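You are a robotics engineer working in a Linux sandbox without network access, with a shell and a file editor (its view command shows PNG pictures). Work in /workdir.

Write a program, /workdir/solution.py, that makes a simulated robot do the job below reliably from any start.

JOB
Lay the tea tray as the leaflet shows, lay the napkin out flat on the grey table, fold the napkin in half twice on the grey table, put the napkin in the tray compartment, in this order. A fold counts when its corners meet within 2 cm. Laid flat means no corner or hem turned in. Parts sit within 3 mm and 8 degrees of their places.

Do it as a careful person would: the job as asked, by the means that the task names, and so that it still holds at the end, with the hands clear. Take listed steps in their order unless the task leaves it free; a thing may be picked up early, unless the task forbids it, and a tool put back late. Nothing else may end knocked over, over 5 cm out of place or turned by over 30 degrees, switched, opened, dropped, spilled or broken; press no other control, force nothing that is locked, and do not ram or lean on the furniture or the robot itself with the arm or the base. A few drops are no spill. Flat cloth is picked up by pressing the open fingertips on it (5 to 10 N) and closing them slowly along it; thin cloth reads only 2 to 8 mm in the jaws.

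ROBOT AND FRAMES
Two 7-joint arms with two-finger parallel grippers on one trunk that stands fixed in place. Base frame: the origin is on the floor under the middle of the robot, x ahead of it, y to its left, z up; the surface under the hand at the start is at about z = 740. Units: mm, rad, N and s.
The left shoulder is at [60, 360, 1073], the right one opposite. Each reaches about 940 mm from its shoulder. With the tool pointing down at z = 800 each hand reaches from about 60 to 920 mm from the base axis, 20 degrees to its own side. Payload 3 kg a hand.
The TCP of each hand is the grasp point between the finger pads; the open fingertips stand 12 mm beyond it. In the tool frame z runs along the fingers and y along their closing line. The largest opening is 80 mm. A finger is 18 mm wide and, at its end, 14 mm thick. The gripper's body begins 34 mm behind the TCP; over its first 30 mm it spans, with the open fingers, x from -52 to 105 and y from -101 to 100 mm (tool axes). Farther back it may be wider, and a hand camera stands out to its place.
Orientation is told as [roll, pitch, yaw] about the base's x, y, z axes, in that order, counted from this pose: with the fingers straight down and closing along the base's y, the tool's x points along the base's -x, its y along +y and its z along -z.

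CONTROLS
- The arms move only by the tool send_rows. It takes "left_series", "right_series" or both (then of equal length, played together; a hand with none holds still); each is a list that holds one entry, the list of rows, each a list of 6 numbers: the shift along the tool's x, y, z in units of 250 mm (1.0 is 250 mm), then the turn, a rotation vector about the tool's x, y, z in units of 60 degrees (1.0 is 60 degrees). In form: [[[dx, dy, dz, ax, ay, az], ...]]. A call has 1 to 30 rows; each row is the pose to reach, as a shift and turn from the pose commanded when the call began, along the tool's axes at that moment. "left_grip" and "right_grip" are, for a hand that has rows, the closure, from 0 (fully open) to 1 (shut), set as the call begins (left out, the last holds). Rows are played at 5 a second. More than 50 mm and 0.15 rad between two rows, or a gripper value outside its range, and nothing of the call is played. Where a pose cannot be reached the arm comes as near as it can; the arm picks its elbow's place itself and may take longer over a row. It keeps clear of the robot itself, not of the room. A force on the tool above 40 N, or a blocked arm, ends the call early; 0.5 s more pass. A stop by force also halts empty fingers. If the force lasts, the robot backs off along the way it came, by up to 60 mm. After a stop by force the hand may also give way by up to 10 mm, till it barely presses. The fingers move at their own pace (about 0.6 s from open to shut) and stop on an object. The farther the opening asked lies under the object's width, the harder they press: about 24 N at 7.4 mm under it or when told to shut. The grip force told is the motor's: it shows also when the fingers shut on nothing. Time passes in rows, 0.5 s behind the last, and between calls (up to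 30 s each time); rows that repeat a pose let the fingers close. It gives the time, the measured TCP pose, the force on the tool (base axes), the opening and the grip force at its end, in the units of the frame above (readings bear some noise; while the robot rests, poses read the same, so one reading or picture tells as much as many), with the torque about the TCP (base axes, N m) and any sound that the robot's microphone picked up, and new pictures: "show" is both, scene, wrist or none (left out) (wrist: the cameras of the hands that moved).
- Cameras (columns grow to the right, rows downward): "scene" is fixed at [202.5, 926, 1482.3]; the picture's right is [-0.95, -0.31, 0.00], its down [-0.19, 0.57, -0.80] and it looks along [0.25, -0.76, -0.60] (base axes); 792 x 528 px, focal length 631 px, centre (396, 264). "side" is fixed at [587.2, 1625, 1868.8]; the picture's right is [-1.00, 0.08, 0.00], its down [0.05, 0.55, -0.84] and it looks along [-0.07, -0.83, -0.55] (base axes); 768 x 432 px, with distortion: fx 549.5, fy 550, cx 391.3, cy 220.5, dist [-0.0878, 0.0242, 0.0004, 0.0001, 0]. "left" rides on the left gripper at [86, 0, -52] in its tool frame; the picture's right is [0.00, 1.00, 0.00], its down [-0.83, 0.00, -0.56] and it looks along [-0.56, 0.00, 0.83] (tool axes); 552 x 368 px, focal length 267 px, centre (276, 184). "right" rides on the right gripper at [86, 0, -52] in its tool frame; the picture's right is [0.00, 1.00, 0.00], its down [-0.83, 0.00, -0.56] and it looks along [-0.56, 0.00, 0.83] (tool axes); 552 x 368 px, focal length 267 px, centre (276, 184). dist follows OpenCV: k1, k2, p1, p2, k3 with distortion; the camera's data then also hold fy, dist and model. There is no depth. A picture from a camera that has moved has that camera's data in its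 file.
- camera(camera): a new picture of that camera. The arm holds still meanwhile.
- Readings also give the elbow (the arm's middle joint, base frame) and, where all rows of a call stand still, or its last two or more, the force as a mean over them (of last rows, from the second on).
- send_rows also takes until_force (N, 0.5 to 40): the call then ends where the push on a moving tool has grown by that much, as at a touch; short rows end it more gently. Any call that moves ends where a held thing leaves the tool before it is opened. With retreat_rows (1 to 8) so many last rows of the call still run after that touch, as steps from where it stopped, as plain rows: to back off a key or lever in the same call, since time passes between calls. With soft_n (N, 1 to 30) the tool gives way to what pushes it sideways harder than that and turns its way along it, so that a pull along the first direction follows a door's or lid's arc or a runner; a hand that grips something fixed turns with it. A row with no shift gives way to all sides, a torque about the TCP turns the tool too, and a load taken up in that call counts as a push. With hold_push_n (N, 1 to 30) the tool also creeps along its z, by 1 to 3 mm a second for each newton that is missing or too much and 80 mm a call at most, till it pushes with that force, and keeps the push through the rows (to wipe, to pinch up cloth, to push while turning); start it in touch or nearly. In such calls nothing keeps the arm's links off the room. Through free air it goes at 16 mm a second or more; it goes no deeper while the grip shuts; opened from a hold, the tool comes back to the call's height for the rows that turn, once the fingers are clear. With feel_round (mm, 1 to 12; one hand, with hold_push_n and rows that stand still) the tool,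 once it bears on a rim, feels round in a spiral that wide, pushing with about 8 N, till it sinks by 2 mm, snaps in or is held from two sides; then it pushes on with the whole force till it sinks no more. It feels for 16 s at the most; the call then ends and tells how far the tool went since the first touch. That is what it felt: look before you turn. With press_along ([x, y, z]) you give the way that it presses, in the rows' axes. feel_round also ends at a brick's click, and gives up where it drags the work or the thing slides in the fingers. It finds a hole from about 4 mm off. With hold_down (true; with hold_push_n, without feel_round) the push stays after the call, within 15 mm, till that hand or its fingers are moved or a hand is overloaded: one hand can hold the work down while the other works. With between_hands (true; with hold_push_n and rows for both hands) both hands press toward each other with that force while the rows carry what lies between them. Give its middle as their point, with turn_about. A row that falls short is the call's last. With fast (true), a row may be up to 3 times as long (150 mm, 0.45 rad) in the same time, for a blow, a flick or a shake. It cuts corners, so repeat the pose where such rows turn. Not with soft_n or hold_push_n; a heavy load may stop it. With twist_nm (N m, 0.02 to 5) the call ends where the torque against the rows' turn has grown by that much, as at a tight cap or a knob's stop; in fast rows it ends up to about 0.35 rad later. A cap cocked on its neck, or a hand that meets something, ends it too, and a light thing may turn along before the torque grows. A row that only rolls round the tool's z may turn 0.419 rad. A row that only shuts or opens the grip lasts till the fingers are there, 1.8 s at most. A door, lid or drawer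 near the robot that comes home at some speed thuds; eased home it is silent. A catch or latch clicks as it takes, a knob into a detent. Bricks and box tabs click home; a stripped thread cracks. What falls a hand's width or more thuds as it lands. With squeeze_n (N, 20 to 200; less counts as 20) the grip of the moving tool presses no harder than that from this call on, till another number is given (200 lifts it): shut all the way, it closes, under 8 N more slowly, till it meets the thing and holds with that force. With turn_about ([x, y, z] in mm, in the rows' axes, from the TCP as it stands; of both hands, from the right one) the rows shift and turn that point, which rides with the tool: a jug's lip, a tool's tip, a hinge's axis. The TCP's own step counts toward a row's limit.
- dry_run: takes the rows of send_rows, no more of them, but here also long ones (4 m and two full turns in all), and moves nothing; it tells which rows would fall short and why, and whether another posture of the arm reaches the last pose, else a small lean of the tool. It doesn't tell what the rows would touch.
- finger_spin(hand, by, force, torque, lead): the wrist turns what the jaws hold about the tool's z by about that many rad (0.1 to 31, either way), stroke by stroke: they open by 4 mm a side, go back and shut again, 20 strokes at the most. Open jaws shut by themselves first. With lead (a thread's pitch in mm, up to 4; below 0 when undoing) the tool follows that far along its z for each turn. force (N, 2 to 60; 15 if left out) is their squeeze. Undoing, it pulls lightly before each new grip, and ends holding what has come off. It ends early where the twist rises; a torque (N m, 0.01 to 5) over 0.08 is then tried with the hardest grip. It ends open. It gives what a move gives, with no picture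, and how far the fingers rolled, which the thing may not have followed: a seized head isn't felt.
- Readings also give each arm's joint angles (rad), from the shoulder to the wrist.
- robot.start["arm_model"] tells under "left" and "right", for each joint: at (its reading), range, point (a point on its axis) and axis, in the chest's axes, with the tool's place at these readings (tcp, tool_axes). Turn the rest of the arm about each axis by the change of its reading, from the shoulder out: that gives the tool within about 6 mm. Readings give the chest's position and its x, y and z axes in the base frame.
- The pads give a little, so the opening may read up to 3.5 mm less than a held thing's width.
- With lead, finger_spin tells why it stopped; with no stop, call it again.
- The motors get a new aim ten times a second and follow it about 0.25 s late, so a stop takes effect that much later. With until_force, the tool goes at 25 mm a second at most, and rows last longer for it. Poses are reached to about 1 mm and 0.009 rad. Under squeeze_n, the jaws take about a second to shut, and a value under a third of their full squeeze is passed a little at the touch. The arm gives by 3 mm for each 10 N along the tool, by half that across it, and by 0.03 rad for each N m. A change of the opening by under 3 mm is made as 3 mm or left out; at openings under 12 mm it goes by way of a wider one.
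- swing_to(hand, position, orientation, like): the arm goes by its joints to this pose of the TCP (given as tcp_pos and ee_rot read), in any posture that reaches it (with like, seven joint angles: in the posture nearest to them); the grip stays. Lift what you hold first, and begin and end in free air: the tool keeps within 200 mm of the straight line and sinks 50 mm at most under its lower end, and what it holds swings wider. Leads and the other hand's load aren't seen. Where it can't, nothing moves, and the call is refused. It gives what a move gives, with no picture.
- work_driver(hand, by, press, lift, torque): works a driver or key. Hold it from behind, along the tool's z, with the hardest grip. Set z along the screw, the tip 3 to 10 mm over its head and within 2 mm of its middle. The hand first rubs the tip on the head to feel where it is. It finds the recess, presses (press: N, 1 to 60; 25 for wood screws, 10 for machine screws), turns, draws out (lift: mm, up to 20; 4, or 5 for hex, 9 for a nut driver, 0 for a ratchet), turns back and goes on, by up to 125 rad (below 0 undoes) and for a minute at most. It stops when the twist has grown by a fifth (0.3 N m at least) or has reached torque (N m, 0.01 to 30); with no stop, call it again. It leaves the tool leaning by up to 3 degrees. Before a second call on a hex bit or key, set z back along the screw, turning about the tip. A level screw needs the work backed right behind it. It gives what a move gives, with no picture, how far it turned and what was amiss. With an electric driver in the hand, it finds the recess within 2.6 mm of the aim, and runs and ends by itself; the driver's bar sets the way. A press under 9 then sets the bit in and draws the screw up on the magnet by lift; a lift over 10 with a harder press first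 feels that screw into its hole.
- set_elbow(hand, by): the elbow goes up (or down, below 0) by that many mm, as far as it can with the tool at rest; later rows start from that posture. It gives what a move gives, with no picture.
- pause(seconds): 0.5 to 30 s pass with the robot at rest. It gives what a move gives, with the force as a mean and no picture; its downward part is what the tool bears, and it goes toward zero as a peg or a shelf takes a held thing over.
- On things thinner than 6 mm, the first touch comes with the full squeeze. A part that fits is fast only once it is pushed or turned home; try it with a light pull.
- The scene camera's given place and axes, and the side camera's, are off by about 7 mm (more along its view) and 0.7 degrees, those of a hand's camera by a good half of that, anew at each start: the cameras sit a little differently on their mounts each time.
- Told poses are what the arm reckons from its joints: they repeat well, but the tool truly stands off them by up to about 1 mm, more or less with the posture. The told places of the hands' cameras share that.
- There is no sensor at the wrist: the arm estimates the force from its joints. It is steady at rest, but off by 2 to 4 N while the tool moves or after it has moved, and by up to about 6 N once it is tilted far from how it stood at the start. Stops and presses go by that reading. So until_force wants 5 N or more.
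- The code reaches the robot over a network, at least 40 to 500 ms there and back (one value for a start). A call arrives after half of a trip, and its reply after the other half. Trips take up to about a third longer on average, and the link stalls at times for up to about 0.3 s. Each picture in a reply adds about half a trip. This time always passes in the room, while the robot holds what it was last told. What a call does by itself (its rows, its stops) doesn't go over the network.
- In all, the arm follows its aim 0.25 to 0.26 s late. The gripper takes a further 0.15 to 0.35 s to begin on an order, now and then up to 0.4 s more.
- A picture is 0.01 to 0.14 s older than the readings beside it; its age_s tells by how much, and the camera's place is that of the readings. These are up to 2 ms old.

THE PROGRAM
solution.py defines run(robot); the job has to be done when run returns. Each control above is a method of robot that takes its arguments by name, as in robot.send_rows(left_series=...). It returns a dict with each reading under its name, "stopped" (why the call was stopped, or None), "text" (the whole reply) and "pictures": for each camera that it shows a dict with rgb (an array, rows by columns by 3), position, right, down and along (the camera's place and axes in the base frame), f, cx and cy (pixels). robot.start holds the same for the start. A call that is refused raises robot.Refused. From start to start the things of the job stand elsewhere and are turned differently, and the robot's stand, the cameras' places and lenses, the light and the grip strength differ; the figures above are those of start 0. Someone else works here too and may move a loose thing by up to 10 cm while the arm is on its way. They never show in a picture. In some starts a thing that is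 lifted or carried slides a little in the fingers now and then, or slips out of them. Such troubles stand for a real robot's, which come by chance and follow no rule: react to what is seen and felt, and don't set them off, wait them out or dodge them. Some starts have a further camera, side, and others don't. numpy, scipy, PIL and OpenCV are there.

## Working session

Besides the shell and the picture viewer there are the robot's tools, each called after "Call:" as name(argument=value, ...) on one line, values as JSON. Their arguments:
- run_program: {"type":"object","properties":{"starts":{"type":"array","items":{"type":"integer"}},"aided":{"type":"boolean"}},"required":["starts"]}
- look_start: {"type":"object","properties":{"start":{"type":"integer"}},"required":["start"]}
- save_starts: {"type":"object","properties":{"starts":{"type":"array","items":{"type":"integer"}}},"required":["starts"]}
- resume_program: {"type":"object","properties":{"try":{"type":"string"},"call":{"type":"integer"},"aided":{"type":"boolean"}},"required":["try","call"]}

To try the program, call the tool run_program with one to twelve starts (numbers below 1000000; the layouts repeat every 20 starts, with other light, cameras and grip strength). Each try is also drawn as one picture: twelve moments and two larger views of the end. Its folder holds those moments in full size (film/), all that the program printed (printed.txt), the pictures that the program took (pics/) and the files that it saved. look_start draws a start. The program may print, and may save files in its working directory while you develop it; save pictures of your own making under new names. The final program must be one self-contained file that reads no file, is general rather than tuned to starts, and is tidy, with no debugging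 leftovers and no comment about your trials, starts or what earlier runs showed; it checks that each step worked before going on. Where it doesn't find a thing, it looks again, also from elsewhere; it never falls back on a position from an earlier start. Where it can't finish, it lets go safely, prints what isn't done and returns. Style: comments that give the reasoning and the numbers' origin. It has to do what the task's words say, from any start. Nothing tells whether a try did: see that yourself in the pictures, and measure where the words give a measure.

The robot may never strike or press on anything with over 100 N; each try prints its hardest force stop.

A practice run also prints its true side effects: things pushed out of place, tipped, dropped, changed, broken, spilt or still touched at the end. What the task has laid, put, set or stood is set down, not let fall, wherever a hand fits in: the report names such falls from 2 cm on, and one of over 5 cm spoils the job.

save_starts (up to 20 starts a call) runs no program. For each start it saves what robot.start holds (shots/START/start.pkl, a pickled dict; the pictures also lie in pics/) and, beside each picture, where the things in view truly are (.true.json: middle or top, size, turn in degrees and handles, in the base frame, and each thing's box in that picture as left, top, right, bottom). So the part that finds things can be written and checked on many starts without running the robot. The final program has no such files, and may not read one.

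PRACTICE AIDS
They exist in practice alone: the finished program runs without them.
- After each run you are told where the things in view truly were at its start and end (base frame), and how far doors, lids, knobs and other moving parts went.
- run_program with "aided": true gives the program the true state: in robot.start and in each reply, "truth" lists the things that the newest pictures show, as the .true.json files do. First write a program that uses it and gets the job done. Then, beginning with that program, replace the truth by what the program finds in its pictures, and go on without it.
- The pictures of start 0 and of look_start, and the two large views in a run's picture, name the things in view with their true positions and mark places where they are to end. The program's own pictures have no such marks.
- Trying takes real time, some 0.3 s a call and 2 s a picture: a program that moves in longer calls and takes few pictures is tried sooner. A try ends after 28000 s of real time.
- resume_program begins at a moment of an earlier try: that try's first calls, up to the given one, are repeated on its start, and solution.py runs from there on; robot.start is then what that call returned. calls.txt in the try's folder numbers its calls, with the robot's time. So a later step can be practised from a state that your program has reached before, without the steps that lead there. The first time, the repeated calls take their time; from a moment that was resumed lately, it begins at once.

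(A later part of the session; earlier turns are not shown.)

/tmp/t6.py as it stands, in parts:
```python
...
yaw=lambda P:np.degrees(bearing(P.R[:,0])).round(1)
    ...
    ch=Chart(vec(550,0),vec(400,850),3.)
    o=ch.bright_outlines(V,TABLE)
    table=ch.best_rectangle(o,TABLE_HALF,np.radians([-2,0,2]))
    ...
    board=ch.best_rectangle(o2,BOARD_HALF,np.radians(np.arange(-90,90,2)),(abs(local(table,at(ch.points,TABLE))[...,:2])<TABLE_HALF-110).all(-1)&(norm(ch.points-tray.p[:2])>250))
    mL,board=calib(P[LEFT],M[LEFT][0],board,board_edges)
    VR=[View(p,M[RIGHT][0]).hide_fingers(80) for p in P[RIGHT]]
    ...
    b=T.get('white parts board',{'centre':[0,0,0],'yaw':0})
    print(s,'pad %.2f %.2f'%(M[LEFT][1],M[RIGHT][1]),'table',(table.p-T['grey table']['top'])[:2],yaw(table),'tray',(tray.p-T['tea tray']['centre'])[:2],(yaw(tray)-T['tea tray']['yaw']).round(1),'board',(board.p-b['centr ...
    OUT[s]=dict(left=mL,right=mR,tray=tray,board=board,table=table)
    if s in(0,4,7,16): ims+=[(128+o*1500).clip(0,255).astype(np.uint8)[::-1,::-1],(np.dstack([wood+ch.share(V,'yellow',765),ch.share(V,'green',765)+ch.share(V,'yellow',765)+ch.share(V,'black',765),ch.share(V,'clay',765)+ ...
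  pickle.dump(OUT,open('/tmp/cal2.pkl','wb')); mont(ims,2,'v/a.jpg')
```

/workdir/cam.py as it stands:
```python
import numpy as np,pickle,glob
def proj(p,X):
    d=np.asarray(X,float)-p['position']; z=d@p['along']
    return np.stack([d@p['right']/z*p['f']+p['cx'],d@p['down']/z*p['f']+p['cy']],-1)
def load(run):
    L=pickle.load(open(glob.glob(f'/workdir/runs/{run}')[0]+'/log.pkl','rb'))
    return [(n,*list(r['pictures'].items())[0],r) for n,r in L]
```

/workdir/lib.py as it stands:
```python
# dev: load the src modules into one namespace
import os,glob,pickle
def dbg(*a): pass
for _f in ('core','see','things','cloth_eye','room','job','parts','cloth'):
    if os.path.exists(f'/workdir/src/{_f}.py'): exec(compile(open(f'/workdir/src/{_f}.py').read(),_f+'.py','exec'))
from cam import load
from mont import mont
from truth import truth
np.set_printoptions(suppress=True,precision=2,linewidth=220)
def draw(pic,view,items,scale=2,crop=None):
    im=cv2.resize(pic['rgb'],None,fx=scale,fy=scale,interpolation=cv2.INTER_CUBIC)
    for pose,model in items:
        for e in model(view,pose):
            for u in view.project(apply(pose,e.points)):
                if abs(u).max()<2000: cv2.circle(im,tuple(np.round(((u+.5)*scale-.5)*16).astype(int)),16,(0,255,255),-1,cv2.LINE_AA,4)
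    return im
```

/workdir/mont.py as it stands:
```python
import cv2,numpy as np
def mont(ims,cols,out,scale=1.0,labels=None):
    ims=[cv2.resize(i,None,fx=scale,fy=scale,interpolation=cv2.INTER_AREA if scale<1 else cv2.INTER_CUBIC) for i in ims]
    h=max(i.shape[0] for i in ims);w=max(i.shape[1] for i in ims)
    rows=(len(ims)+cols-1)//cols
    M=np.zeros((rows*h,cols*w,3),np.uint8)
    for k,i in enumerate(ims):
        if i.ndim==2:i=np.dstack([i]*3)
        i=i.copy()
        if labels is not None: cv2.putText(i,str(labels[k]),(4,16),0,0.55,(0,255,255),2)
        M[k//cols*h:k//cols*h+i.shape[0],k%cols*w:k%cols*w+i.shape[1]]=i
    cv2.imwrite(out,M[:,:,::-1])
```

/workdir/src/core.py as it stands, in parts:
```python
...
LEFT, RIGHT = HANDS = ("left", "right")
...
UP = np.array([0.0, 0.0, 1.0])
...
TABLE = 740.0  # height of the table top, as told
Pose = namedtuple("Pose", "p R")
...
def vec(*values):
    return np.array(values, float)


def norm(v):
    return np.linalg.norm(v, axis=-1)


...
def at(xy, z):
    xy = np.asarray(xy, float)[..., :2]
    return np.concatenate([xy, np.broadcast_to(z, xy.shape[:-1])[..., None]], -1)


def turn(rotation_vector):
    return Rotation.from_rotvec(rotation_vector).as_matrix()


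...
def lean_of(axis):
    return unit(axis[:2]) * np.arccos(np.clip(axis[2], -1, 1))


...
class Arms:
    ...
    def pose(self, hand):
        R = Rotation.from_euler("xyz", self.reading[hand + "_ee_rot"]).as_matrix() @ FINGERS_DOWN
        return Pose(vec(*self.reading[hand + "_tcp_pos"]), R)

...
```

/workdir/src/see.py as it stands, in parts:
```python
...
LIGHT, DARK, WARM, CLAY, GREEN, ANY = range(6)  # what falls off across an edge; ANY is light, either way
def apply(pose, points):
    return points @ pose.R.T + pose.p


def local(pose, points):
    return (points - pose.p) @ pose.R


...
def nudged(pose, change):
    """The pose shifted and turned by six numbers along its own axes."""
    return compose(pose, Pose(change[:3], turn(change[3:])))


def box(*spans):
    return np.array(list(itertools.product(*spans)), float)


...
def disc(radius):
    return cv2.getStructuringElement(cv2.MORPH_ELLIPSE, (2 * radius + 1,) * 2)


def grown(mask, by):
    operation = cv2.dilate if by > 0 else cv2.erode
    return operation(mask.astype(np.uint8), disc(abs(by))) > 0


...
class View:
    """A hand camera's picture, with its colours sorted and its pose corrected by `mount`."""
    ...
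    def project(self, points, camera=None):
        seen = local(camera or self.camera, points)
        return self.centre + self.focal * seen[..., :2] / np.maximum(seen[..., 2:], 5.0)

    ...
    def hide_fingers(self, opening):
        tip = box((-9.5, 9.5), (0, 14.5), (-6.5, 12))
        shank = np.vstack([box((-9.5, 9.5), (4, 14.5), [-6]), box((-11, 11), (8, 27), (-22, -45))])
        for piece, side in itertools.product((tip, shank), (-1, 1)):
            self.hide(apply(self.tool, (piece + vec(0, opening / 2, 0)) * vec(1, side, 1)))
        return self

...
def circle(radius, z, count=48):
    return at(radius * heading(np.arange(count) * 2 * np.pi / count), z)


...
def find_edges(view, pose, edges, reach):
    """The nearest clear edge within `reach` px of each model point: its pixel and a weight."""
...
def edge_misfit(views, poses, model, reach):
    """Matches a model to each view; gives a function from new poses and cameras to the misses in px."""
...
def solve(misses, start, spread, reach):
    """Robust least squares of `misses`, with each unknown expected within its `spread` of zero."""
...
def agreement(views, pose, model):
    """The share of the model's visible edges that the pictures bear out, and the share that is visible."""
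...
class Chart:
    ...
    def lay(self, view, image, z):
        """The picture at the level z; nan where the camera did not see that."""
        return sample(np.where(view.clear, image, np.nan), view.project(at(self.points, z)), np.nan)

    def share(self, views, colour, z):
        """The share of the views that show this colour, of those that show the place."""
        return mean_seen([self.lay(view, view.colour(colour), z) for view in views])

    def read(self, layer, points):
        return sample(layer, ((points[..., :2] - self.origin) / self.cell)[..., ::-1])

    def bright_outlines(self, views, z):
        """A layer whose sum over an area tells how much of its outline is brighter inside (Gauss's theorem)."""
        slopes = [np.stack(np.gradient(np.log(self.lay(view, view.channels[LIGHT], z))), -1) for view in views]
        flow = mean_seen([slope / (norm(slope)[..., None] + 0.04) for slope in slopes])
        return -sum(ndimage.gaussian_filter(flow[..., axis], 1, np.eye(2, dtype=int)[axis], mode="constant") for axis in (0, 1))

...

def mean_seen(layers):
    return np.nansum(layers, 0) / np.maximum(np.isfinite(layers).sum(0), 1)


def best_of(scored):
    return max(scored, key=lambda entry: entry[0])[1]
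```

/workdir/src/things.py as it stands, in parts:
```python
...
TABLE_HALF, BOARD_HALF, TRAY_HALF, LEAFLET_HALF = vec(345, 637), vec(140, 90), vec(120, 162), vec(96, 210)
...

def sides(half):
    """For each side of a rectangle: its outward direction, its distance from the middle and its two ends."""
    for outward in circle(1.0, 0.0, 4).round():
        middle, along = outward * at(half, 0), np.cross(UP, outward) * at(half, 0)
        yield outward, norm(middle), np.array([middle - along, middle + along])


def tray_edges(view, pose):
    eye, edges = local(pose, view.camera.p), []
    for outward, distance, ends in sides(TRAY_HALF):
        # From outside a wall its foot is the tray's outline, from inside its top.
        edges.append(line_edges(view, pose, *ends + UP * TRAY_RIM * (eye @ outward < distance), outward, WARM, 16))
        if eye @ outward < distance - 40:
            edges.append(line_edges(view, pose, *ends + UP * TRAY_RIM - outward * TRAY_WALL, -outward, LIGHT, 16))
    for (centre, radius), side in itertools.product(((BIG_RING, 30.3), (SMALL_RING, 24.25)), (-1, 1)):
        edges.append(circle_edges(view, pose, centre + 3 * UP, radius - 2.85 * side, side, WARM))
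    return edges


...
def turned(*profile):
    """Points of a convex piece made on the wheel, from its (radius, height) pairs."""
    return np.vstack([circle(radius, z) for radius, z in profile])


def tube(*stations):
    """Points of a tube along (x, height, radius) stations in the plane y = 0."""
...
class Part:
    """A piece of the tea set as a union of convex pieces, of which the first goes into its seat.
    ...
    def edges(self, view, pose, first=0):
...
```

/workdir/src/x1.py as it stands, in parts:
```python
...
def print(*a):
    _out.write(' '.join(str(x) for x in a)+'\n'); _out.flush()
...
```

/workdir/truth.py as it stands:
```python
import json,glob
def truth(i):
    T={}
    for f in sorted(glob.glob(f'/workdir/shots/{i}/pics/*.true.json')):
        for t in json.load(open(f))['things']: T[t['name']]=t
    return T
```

View /workdir/v/a.jpg

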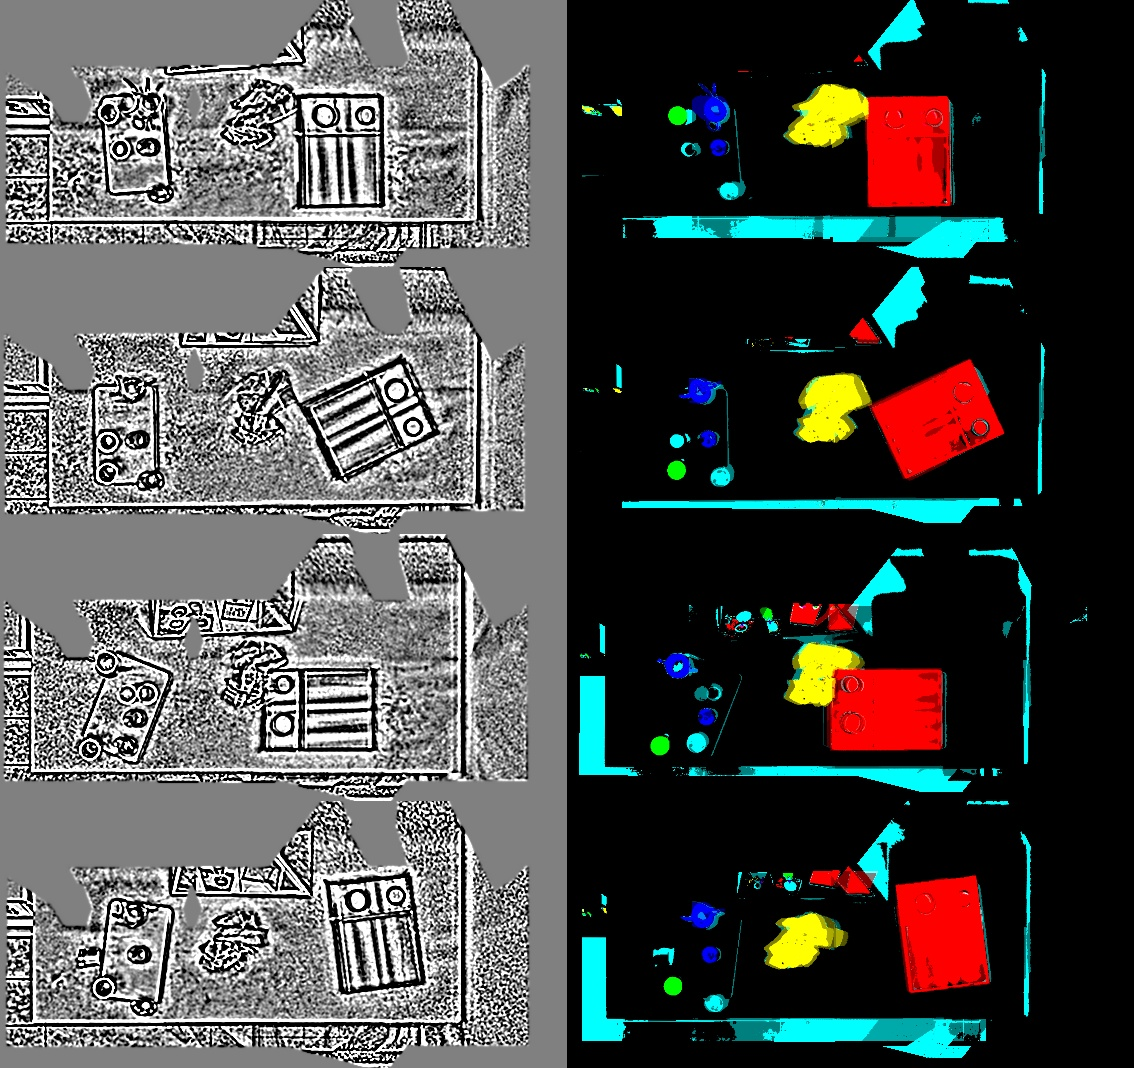

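```bash
cd /workdir && python3 - <<'EOF'
s=open('src/see.py').read()
i=s.index('    def bright_outlines'); j=s.index('def mean_seen')
s=s[:i]+'''    def slopes(self, views, z):
        """For each view, the relative rise of the light from cell to cell."""
        return np.array([np.stack(np.gradient(np.log(self.lay(view, view.channels[LIGHT], z))), -1) for view in views])

    def around(self, layer, offsets):
        """For each cell, the mean of the layer at these offsets from it."""
        cells = np.round(offsets[:, :2] / self.cell).astype(int)
        reach = abs(cells).max(0)
        kernel = np.zeros(2 * reach + 1, np.float32)
        kernel[tuple((cells + reach).T)] = 1
        return cv2.filter2D(layer.astype(np.float32), -1, kernel / kernel.sum(), borderType=cv2.BORDER_CONSTANT)

    def rising(self, slopes, way):
        """Where the light rises sharply in the direction `way`, to within a cell; shadows' flanks stay under 2%."""
        rise = mean_seen(np.clip((slopes @ way[:2].astype(np.float32) - 0.02) / 0.04, 0, 1))
        return cv2.dilate(rise, disc(1))

    def outline(self, slopes, half, R):
        """How well each cell suits as the middle of a bright rectangle; the root favours evidence on every side."""
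        return np.mean([np.sqrt(0.01 + self.around(self.rising(slopes, -R @ outward), np.linspace(*ends, 200) @ R.T))
                        for outward, _, ends in sides(half)], 0)

    def best_pose(self, score, degrees):
        """The level pose, turned by one of `degrees`, at which the layer score(rotation) is highest."""
        found = []
        for R in (turn(np.radians(angle) * UP) for angle in degrees):
            layer = score(R)
            best = np.unravel_index(layer.argmax(), layer.shape)
            found.append((layer[best], Pose(at(self.points[best], TABLE), R)))
        return best_of(found)


def sides(half):
    """For each side of a rectangle: its outward direction, its distance from the middle and its two ends."""
    for outward in circle(1.0, 0.0, 4).round():
        middle, along = outward * at(half, 0), np.cross(UP, outward) * at(half, 0)
        yield outward, norm(middle), np.array([middle - along, middle + along])


def grid(half, step):
    """Points that fill a level rectangle, at most `step` apart."""
    return box(*(np.linspace(-h, h, 2 * int(np.ceil(h / step)) + 1) for h in half), [0])


def outside(pose, half, points):
    """How far points lie outside a level rectangle; below zero within it."""
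    beyond = abs(local(pose, at(points, pose.p[2]))[..., :2]) - half
    return norm(np.maximum(beyond, 0)) + np.minimum(beyond.max(-1), 0)


'''+s[j:]
open('src/see.py','w').write(s)
s=open('src/things.py').read()
i=s.index('def sides'); j=s.index('def tray_edges')
open('src/things.py','w').write(s[:i]+s[j:])
s=open('/tmp/t6.py').read()
i=s.index("    o=ch.bright"); j=s.index("    mL,board=")
s=s[:i]+'''    sl=ch.slopes(V,TABLE)
    table=ch.best_pose(lambda R:ch.outline(sl,TABLE_HALF,R),[0])
    on=outside(table,TABLE_HALF,ch.points)<-15
    wood=ch.share(V,'wood',TABLE+16)*on
    tray=ch.best_pose(lambda R:ch.around(wood,grid(TRAY_HALF,3)@R.T),range(0,180,3))
    on&=(outside(tray,TRAY_HALF,ch.points)>20)&~grown(ch.share(V,'yellow',TABLE)>0,3)
    sl=sl*on[...,None]
    def leaf(R):
        up=ch.rising(sl,R[:,0]); foot=grid((0,210),3)-vec(96,0,0)
        return ch.around(up,foot@R.T)-ch.around(up,(grid((6,210),3)-vec(96+16,0,0))@R.T)
    leaflet=ch.best_pose(leaf,range(-20,21,1))
    on&=outside(leaflet,LEAFLET_HALF+vec(0,60),ch.points)>20
    sl=ch.slopes(V,TABLE+8)*on[...,None]
    board=ch.best_pose(lambda R:ch.outline(sl,BOARD_HALF,R),range(-90,90,3))
    print('leaf',(leaflet.p-T['leaflet']['centre'])[:2],yaw(leaflet)-90-T['leaflet']['yaw'],end=' ')
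'''+s[j:]
s=s[:s.index("    if s in(0,4")]+"  pickle.dump(OUT,open('/tmp/cal2.pkl','wb'))\n"
s=s.replace("'pad %.2f %.2f'%(M[LEFT][1],M[RIGHT][1]),","").replace(",'dm',(mR-C[s][1][6:])*[1,1,1,57,57,57]",",mL*[1,1,1,57,57,57]")
open('/tmp/t6.py','w').write(s)
EOF
python3 /tmp/t6.py
```

```text
leaf [5. 2.] 1.0 0 table [-5.  1.] 0.0 tray [-0.53  0.49] -0.1 board [0.99 0.58] -0.4 0.77 [ 0.69  2.11  2.74  0.31 -0.21  0.03] 10.6sTraceback (most recent call last):
  File "/tmp/t6.py", line 38, in <module>
    print('leaf',(leaflet.p-T['leaflet']['centre'])[:2],yaw(leaflet)-90-T['leaflet']['yaw'],end=' ')
                            ~^^^^^^^^^^^
KeyError: 'leaflet'
```

```bash
cd /workdir && python3 - <<'EOF'
import json,glob,pickle
from cam import load
from truth import truth
ALL={}
for s in range(20):
    T=truth(s)
    try:
        for n,c,p,r in load('016_start%d'%s):
            for t in r.get('truth') or []: T.setdefault(t['name'],t)
    except Exception as e: pass
    ALL[s]=T; print(s,[k for k in truth(2) if k not in T],end=';')
json.dump(ALL,open('truth.json','w'))
open('truth.py','w').write('''import json
_A=json.load(open('/workdir/truth.json'))
def truth(i):
    T=dict(_A[str(i%20)])
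    for k in _A['2']: T.setdefault(k,{'centre':[0,0,0],'yaw':0,'tilt':0})
    return T
''')
EOF
python3 /tmp/t6.py
```

```text
0 [];1 [];2 [];3 [];4 [];5 [];6 ['white parts board'];7 [];8 [];9 [];10 [];11 [];12 [];13 [];14 [];15 ['white parts board'];16 [];17 [];18 [];19 [];leaf [5. 2.] 1.0 0 table [-5.  1.] 0.0 tray [-0.53  0.49] -0.1 board [0.99 0.58] -0.4 0.77 [ 0.69  2.11  2.74  0.31 -0.21  0.03] 8.5s
leaf [ -3. -24.] 0.0 1 table [-8. -1.] 0.0 tray [0.19 0.15] -0.5 board [-1.64 -1.42] 0.0 0.68 [-2.24  4.53 -0.7   0.06  0.26  0.29] 8.8s
leaf [5. 0.] 0.0 2 table [-8.  4.] 0.0 tray [-0.29 -0.61] 0.1 board [-0.42  1.1 ] 0.2 0.63 [-2.03 -2.53  2.2   0.23 -0.21  0.05] 8.8s
leaf [-1.  2.] -1.0 3 table [-3.  1.] 0.0 tray [ 0.43 -0.27] 0.2 board [-0.19 -1.21] 0.4 0.65 [-1.01  2.1  -1.18  0.18 -0.18 -0.24] 9.8s
leaf [ 7. 17.] 2.0 4 table [-3.  4.] 0.0 tray [1.98 1.31] 0.2 board [-1.38 -0.65] -0.5 0.74 [ 0.43  1.06 -3.15  0.18 -0.34  0.31] 8.8s
leaf [3. 4.] 0.0 5 table [-3. -3.] 0.0 tray [ 0.51 -0.5 ] -0.3 board [-0.81  1.8 ] -0.3 0.72 [-1.47 -0.47 -4.85  0.16 -0.41  0.04] 8.4s
leaf [1. 6.] -1.0 7 table [-6. 17.] 0.0 tray [-0.55  0.11] 0.2 board [-0.4   1.73] -0.3 0.87 [-0.39  1.54 -5.75  0.33 -0.47 -0.04] 10.4s
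leaf [2. 4.] 1.0 11 table [-5.  1.] 0.0 tray [ 0.03 -0.75] 0.3 board [-1.79  1.03] 0.0 0.78 [  1.74   0.1  -11.46  -0.15  -0.21  -0.06] 8.5s
leaf [3. 5.] -1.0 12 table [-5. 14.] 0.0 tray [ 0.13 -0.44] 0.1 board [0.47 2.57] -0.3 0.85 [ 0.24  2.63  7.01  0.35 -0.02  0.13] 5.1s
leaf [1. 5.] 0.0 13 table [-3. 10.] 0.0 tray [-1.24  0.49] -0.4 board [0.67 0.51] 0.2 0.72 [-4.88  2.89  2.95 -0.07  0.03  0.15] 5.2s
leaf [3. 0.] 1.0 14 table [-6. -1.] 0.0 tray [ 0.83 -0.67] 0.1 board [-1.7  -0.34] -0.1 0.77 [-0.02 -1.6  -2.87 -0.02  0.36  0.34] 5.2s
leaf [3. 0.] -1.0 16 table [-5.  2.] 0.0 tray [-0.1   0.22] 0.1 board [-0.64 -0.31] -0.4 0.77 [-3.22  2.63 -3.12  0.21 -0.22 -0.07] 8.4s
```

```bash
cd /workdir && cat > /tmp/t7.py <<'EOF'
import sys,time; sys.path.insert(0,'/workdir')
from lib import *
C=pickle.load(open('/tmp/cal2.pkl','rb')); M=pickle.load(open('/tmp/m23.pkl','rb'))
NAMES={'clay teapot':TEAPOT,'tea infuser':INFUSER,'teapot lid':LID,'cup saucer':SAUCER,'tea cup':CUP}
FREE=vec(10,10,10,.2,.2,.2)
def tpose(t,part): return Pose(vec(*t['centre'])-part.middle,turn(np.radians(t['yaw'])*UP))
def crop(pic,v,pose,part,size=270,model=None):
    px=v.project(apply(pose,part.points)); c=(px.max(0)+px.min(0))/2; s=size/(np.ptp(px,axis=0).max()*1.15)
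    A=np.array([[s,0,size/2-s*c[0]],[0,s,size/2-s*c[1]]]); im=cv2.warpAffine(pic['rgb'],A,(size,size),flags=cv2.INTER_CUBIC)
    im=(255*(im/255.)**.75).astype(np.uint8)
    for e in (model or part.edges)(v,pose):
        for u in v.project(apply(pose,e.points)): cv2.circle(im,tuple(np.round((A@np.r_[u,1])*16).astype(int)),12,(0,255,255),-1,cv2.LINE_AA,4)
    return np.ascontiguousarray(im[::-1,::-1])
if __name__=='__main__':
  L=load('023_start2'); ims=[];lab=[]
  for n,ks in (('clay teapot',(7,9,11,12,13,15)),('tea infuser',(16,17,19,20,21,6)),('teapot lid',(24,25,27,28,29,18)),('cup saucer',(32,33,40,41,42,6)),('tea cup',(40,41,43,44,45,32))):
    part=NAMES[n]
    for k in ks:
        _,c,p,r=L[k]; v=View(p,M[c]).hide_fingers(r['state'][c+'_width']); t={t['name']:t for t in r['truth']}.get(n,truth(2)[n]); P=tpose(t,part)
        t0=time.time();Q=fit([v],P,part.edges,FREE,(8,4,2)); 
        print(n,k,Q.p-P.p,np.degrees(lean_of(Q.R[:,2])),np.round(agreement([v],Q,part.edges),2),'%.2f'%(time.time()-t0))
        ims.append(crop(p,v,Q,part)); lab.append(k)
  mont(ims,6,'v/a.jpg',labels=lab)
EOF
python3 /tmp/t7.py
```

```text
clay teapot 7 [-0.11  1.84  1.15] [ 0.26 -0.36] [0.88 1.  ] 0.03
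clay teapot 9 [-0.46  2.63  0.7 ] [ 1.03 -1.58] [0.33 0.4 ] 0.02
clay teapot 11 [-0.71 -1.19 -0.04] [ 0.11 -0.2 ] [0.56 1.  ] 0.02
clay teapot 12 [-0.73 -1.49 -0.13] [0.17 0.64] [0.58 1.  ] 0.02
clay teapot 13 [0.01 4.02 2.95] [ 0.26 -1.38] [0.61 0.39] 0.03
clay teapot 15 [-0.03  0.92 -1.6 ] [ 0.5  -0.18] [0.93 1.  ] 0.02
tea infuser 16 [-2.4   1.15  4.68] [-1.79 -0.  ] [0.7 1. ] 0.02
tea infuser 17 [-2.8   0.95  2.45] [-0.76  0.14] [0.81 1.  ] 0.03
tea infuser 19 [-0.23  2.16  1.27] [-0.6   1.55] [0.66 0.82] 0.03
tea infuser 20 [-1.14 -2.57  1.7 ] [ 0.07 -3.68] [0.95 1.  ] 0.10
tea infuser 21 [0.46 3.15 2.18] [0.14 1.27] [0.79 0.82] 0.03
tea infuser 6 [15.15 -2.14 -0.7 ] [-15.8    3.01] [0.63 1.  ] 0.03
teapot lid 24 [-0.39  1.34  1.21] [ 2.08 -0.07] [1. 1.] 0.01
teapot lid 25 [-0.68  1.19  1.66] [-0.24 -0.16] [0.8 1. ] 0.02
teapot lid 27 [0.35 1.2  1.13] [0.3  1.26] [0.9 0.6] 0.02
teapot lid 28 [-0.18  3.41 -0.42] [ 0.61 -0.06] [0.41 1.  ] 0.02
teapot lid 29 [-0.46  1.31  1.9 ] [1.15 2.72] [0.75 0.63] 0.02
teapot lid 18 [-0.82  1.53  1.59] [ 0.08 -0.15] [0.84 0.87] 0.02
cup saucer 32 [-1.53  1.42  2.39] [-0.37 -0.12] [0.96 1.  ] 0.01
cup saucer 33 [-1.6   1.41  1.67] [ 0.04 -0.13] [0.9 1. ] 0.02
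cup saucer 40 [-1.47  2.02  2.43] [-0.19 -0.5 ] [0.88 1.  ] 0.02
cup saucer 41 [-1.34  2.04  1.73] [-0.28 -0.59] [1.  0.6] 0.01
cup saucer 42 [-0.75  1.39  1.2 ] [-0.16 -0.09] [1.   0.71] 0.01
cup saucer 6 [ 0.75 -2.75 -8.06] [-5.68  7.93] [0.96 1.  ] 0.02
tea cup 40 [-2.29  0.86  4.2 ] [-0.47 -0.08] [0.82 1.  ] 0.02
tea cup 41 [-1.81  1.03  2.09] [-0.75 -0.05] [0.55 0.82] 0.03
tea cup 43 [-0.23  3.25  2.38] [0.1  1.06] [0.85 0.53] 0.02
tea cup 44 [-0.92 -2.26 -0.06] [ 0.32 -0.51] [0.71 1.  ] 0.02
tea cup 45 [0.42 3.9  1.86] [-0.23 -0.61] [0.74 0.55] 0.02
tea cup 32 [-2.48 -0.93  3.79] [-0.26 -0.22] [0.76 1.  ] 0.02
```

View /workdir/v/a.jpg

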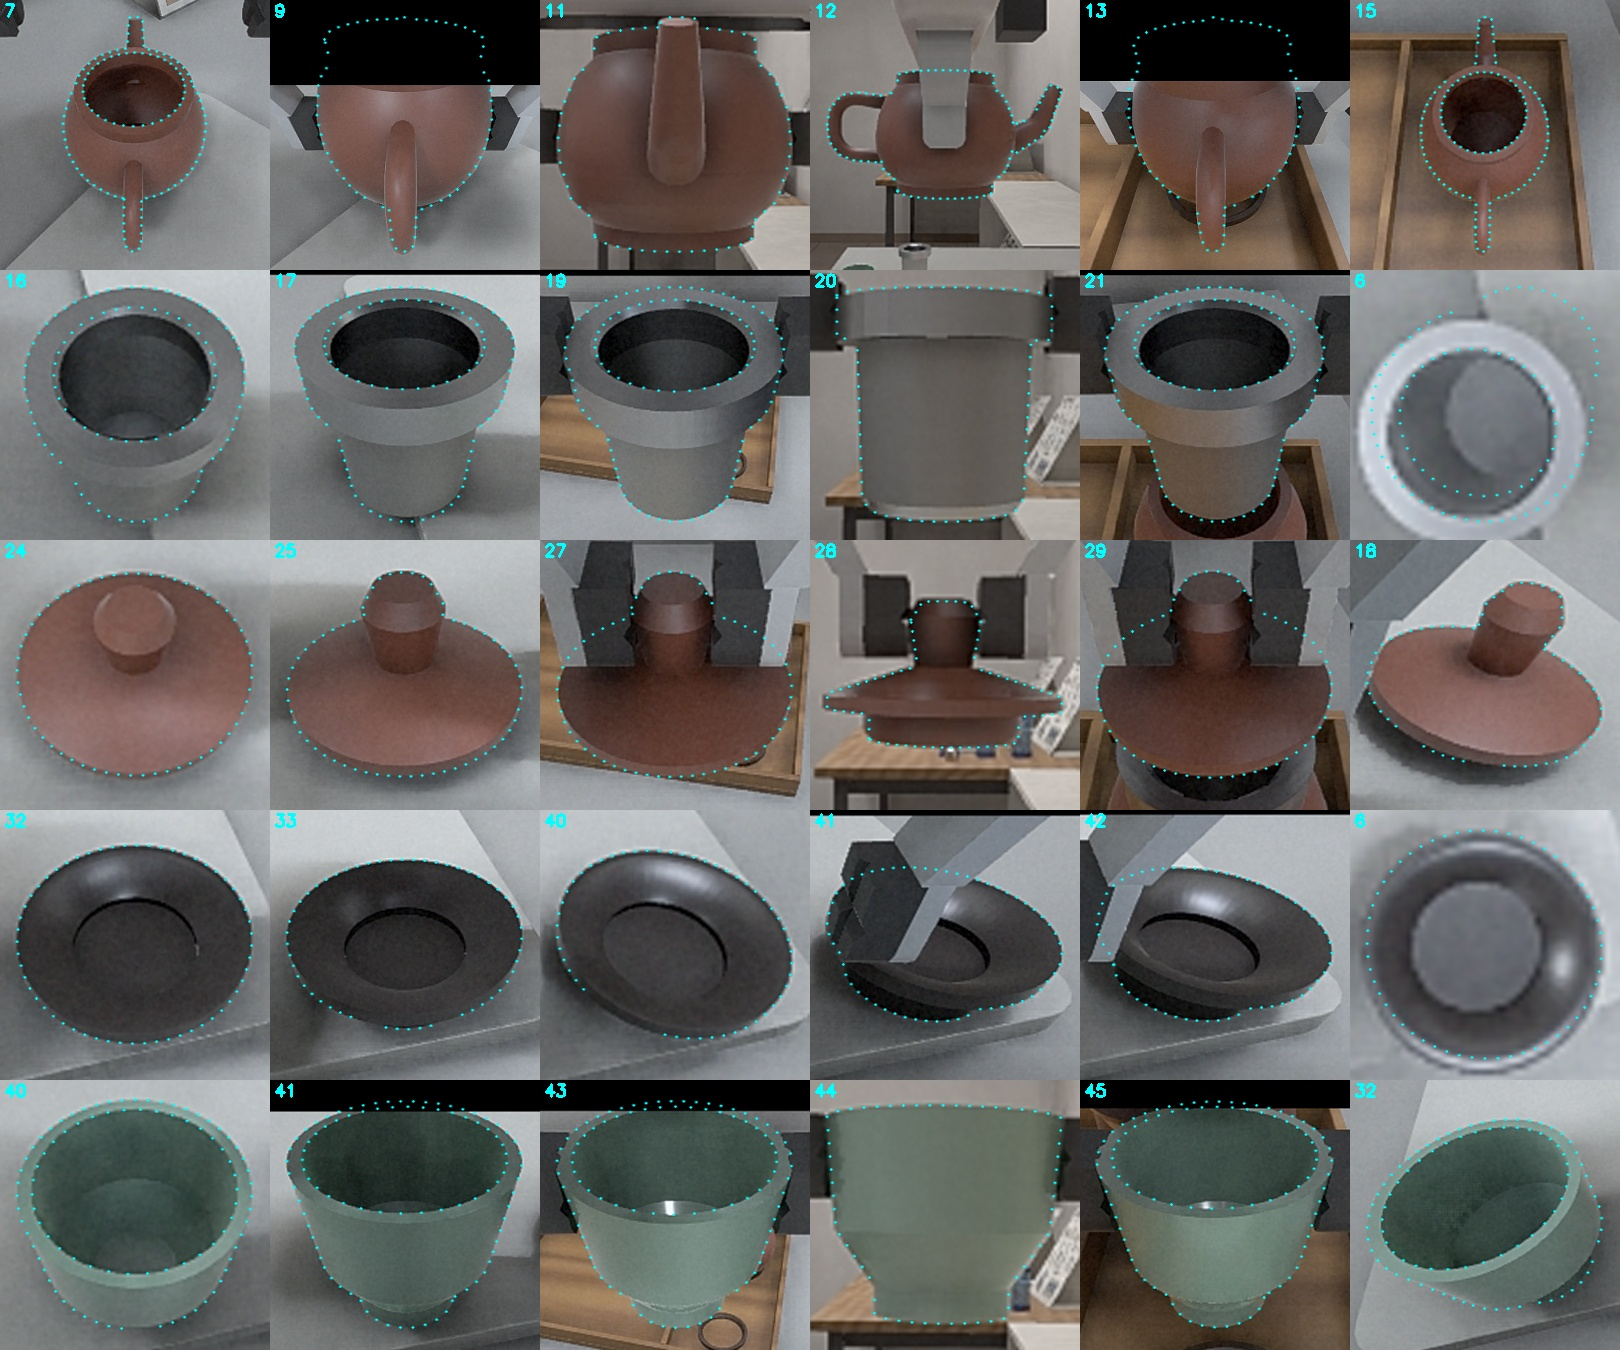

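```bash
cd /workdir && cat > /tmp/t8.py <<'EOF'
import sys,time; sys.path.insert(0,'/tmp')
from t7 import *
def mk(n,d):
    if n=='clay teapot':
        hs=[(33,47.5),(46,49.5),(54,48.5),(59,42.5),(60,35.5),(59,27.5),(54,21.5),(48,19.5),(36,18.5)]
        return Part(n,'clay',CLAY,[turned((d[0],0),(d[0],5)),turned((d[0],5),(d[1],12),(d[2],24),(d[3],31),(d[4],40),(d[5],50),(d[6],55.5)),turned((d[6],55.5),(d[6],d[8])),
          tube(*[(x+d[9],z+d[10]+d[11]*(z-34)/15,d[12]) for x,z in hs]),tube((-36,27.5,d[13]),d[14:17]),tube(d[14:17],d[17:20])],(d[7],d[8]),(74,34),())
    if n=='tea infuser': return Part(n,'',ANY,[turned((d[0]-1.1,0),(d[0],2),(d[1],40)),turned((d[2],d[3]),(d[2],d[4]))],(d[5],d[4]),(0,0),())
    if n=='teapot lid': return Part(n,'',CLAY,[turned((d[0],0),(d[0],7)),turned((d[1],d[2]),(d[1],d[3]),(6.3,16.5)),turned((6.3,16.5),(d[4],27),(d[5],d[6]))],(d[5],d[6]),(0,0),())
    if n=='cup saucer': return Part(n,'',DARK,[turned((d[0],0),(d[0],4)),turned((d[0],4),(d[1],d[2]),(d[3],d[4]))],(d[5],d[6]),(0,0),())
    if n=='tea cup': return Part(n,'',GREEN,[turned((d[0],0),(d[0],6)),turned((d[0],6),(d[1],d[2]),(d[3],d[4]))],(d[5],d[4]),(0,0),())
D0={'clay teapot':vec(25.5,33,36.5,37,36,32,26,22.5,62,0,0,0,3.3,7.5,-52,35.5,5.5,-60.5,56.5,4),'tea infuser':vec(19.6,20.8,25.6,40,50,18),'teapot lid':vec(17,26.5,7,10,8,5.5,31),'cup saucer':vec(20,28.5,12,28.5,16,15.8,8),'tea cup':vec(14.5,23,18,25.2,42,22)}
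D={k:v.copy() for k,v in D0.items()}
S=[]
for s in C:
    L=load('016_start%d'%s); T=truth(s); V=[View(L[k][2],C[s]['left']).hide_fingers(80) for k in (0,7,8,9,10,11,12,13)]
    N=[n for n in NAMES if T[n]['tilt']==0]
    P={n:Pose(at(T[n]['centre'],T[n]['foot_top_z'][0]),turn(np.radians(T[n]['yaw'])*UP)) for n in N}
    for v in V: v.hue=v.saturation=v.greenness=None
    S.append(dict(s=s,V=V,N=N,P=P,x=np.r_[C[s]['left'],np.zeros(3*len(N))],pic=L[0][2]))
pp=lambda e,x,i:nudged(e['P'][e['N'][i]],vec(x[6+3*i],x[7+3*i],0,0,0,x[8+3*i]))
L=load('023_start2'); X=[]
for n,ks in (('clay teapot',(7,9,11,12,13)),('tea infuser',(16,17,19,20,21)),('teapot lid',(24,25,27,28,29)),('cup saucer',(32,33,40,41)),('tea cup',(40,41,43,44,45))):
    for k in ks:
        _,c,p,r=L[k]; X.append([n,View(p,M[c]).hide_fingers(r['state'][c+'_width']),tpose({t['name']:t for t in r['truth']}.get(n,truth(2)[n]),NAMES[n])])
for it,reach in enumerate((6,3,2,2,2,2,2)):
    PT={n:mk(n,D[n]) for n in D}
    for e in S:
        V=e['V']; ms=[edge_misfit(V,[pp(e,e['x'],i)]*len(V),PT[n].edges,reach) for i,n in enumerate(e['N'])]
        def f(x):
            cams=[nudged(v.told,x[:6]) for v in V]; return np.concatenate([m([pp(e,x,i)]*len(V),cams) for i,m in enumerate(ms)])
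        e['x']=solve(f,e['x'],np.r_[4,4,6,.007,.007,.007,np.ravel([[3,3,.05 if n=='clay teapot' else 1e-5] for n in e['N']])],reach)
        for v in V: v.camera=nudged(v.told,e['x'][:6])
    for x in X: x[2]=fit([x[1]],x[2],PT[x[0]].edges,FREE,(8,4,2) if it==0 else (3,))
    for n in D:
        O=[(v,pp(e,e['x'],e['N'].index(n))) for e in S if n in e['N'] for v in e['V'][1:]]+[(x[1],x[2]) for x in X if x[0]==n]*3; Mt=[]
        for v,P in O:
            E=PT[n].edges(v,P); fd,w=find_edges(v,P,E[0],reach)
            if w.sum()<5: continue
            px=v.project(apply(P,E[0].points)); nn=E[0].normals
            sup=[v.project(apply(P,q))@nn.T for q in PT[n].pieces]; k=np.argmin([abs(u.max(0)-(px*nn).sum(1)) for u in sup],0)
            off=np.cumsum([0]+[len(q) for q in PT[n].pieces]); idx=np.array([u.argmax(0)+o for u,o in zip(sup,off)])[k,np.arange(len(k))]
            if len(E)>1:
                f2,w2=find_edges(v,P,E[1],reach); idx=np.r_[idx,off[-1]+np.arange(36)]; fd=np.r_[fd,f2]; w=np.r_[w,w2]; nn=np.r_[nn,E[1].normals]
            Mt.append((v,P,idx,fd,w,nn))
        def g(d):
            q=mk(n,d); A=np.vstack([q.points,circle(*q.mouth,36)])
            return np.concatenate([w*((v.project(apply(P,A[idx]))-fd)*nn).sum(1) for v,P,idx,fd,w,nn in Mt]+[(d-D0[n])*.3]*20)
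        D[n]=least_squares(g,D[n],loss='cauchy',f_scale=.6,max_nfev=4).x; r=g(D[n])
        if it in(3,6): print(n,D[n],np.median(abs(r[r!=0])).round(2))
for e in S: print(e['s'],(e['x'][:6]-C[e['s']]['left'])*[1,1,1,57,57,57])
# pads as seen through these mounts
out=[]
for e in S:
    v=View(e['pic'],e['x'][:6]); Q=fit([v],v.tool,pad_edges,vec(3,3,3,1e-5,1e-5,1e-5),(8,4,2)); out.append(local(v.tool,Q.p))
print(np.array(out).T,np.median(out,0))
pickle.dump({e['s']:e['x'][:6] for e in S},open('/tmp/left.pkl','wb'))
EOF
time python3 /tmp/t8.py
```

```text
clay teapot [ 25.45  32.73  36.53  36.73  35.47  31.32  26.35  22.28  61.99   0.1    0.     0.18   3.49   7.51 -50.87  35.42   5.46 -59.89  56.09   3.79] 0.21
tea infuser [19.79 21.34 26.68 41.03 49.18 18.39] 0.37
teapot lid [16.37 26.37  7.84  9.7   8.02  5.97 30.7 ] 0.2
cup saucer [20.1  28.43 10.79 28.94 15.69 15.88  9.23] 0.2
tea cup [14.48 22.49 16.73 26.06 41.53 22.78] 0.18
clay teapot [ 25.45  32.7   36.54  36.77  35.49  31.32  26.36  22.28  62.06   0.14   0.04   0.09   3.54   7.42 -50.45  35.62   5.54 -59.92  56.04   3.84] 0.21
tea infuser [19.82 21.41 26.72 41.04 49.05 18.24] 0.32
teapot lid [16.35 26.44  8.59  9.6   7.71  5.95 30.72] 0.19
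cup saucer [20.23 28.42 10.64 28.96 15.77 15.91  9.27] 0.19
tea cup [14.44 22.38 16.5  26.08 41.61 22.79] 0.17
0 [ 0.36 -1.06  1.48 -0.14 -0.04  0.06]
1 [ 0.38 -1.29  1.71 -0.17 -0.03 -0.01]
2 [-0.17 -1.24  1.8  -0.17  0.05  0.04]
3 [ 0.14 -0.75  1.43 -0.08 -0.02  0.13]
4 [ 0.13 -0.89  1.92 -0.09  0.   -0.09]
5 [-0.1  -1.12  1.68 -0.15  0.05 -0.02]
7 [-0.25 -1.64  2.11 -0.23  0.06 -0.1 ]
11 [ 0.54 -0.76 -0.39 -0.06 -0.11  0.09]
12 [ 0.34 -0.41  1.8  -0.04 -0.03 -0.03]
13 [ 0.79 -1.55  1.35 -0.15 -0.06  0.14]
14 [-0.36 -0.87  1.76 -0.08  0.07  0.02]
16 [-0.15 -1.17  1.81 -0.18  0.03  0.08]
[[-0.11 -0.08 -0.14 -0.27 -0.48 -0.24 -0.13  1.02 -0.77  0.35 -0.35 -0.24]
 [ 0.26  0.33 -0.09  0.02  0.21  0.03 -0.04  0.24  0.32  0.6  -0.21 -0.13]
 [ 1.63  1.91  1.92  1.5   1.99  1.82  2.38 -0.13  1.69  1.8   1.83  1.89]] [-0.19  0.12  1.82]
real	0m34.066s
user	0m32.584s
sys	0m1.153s
```

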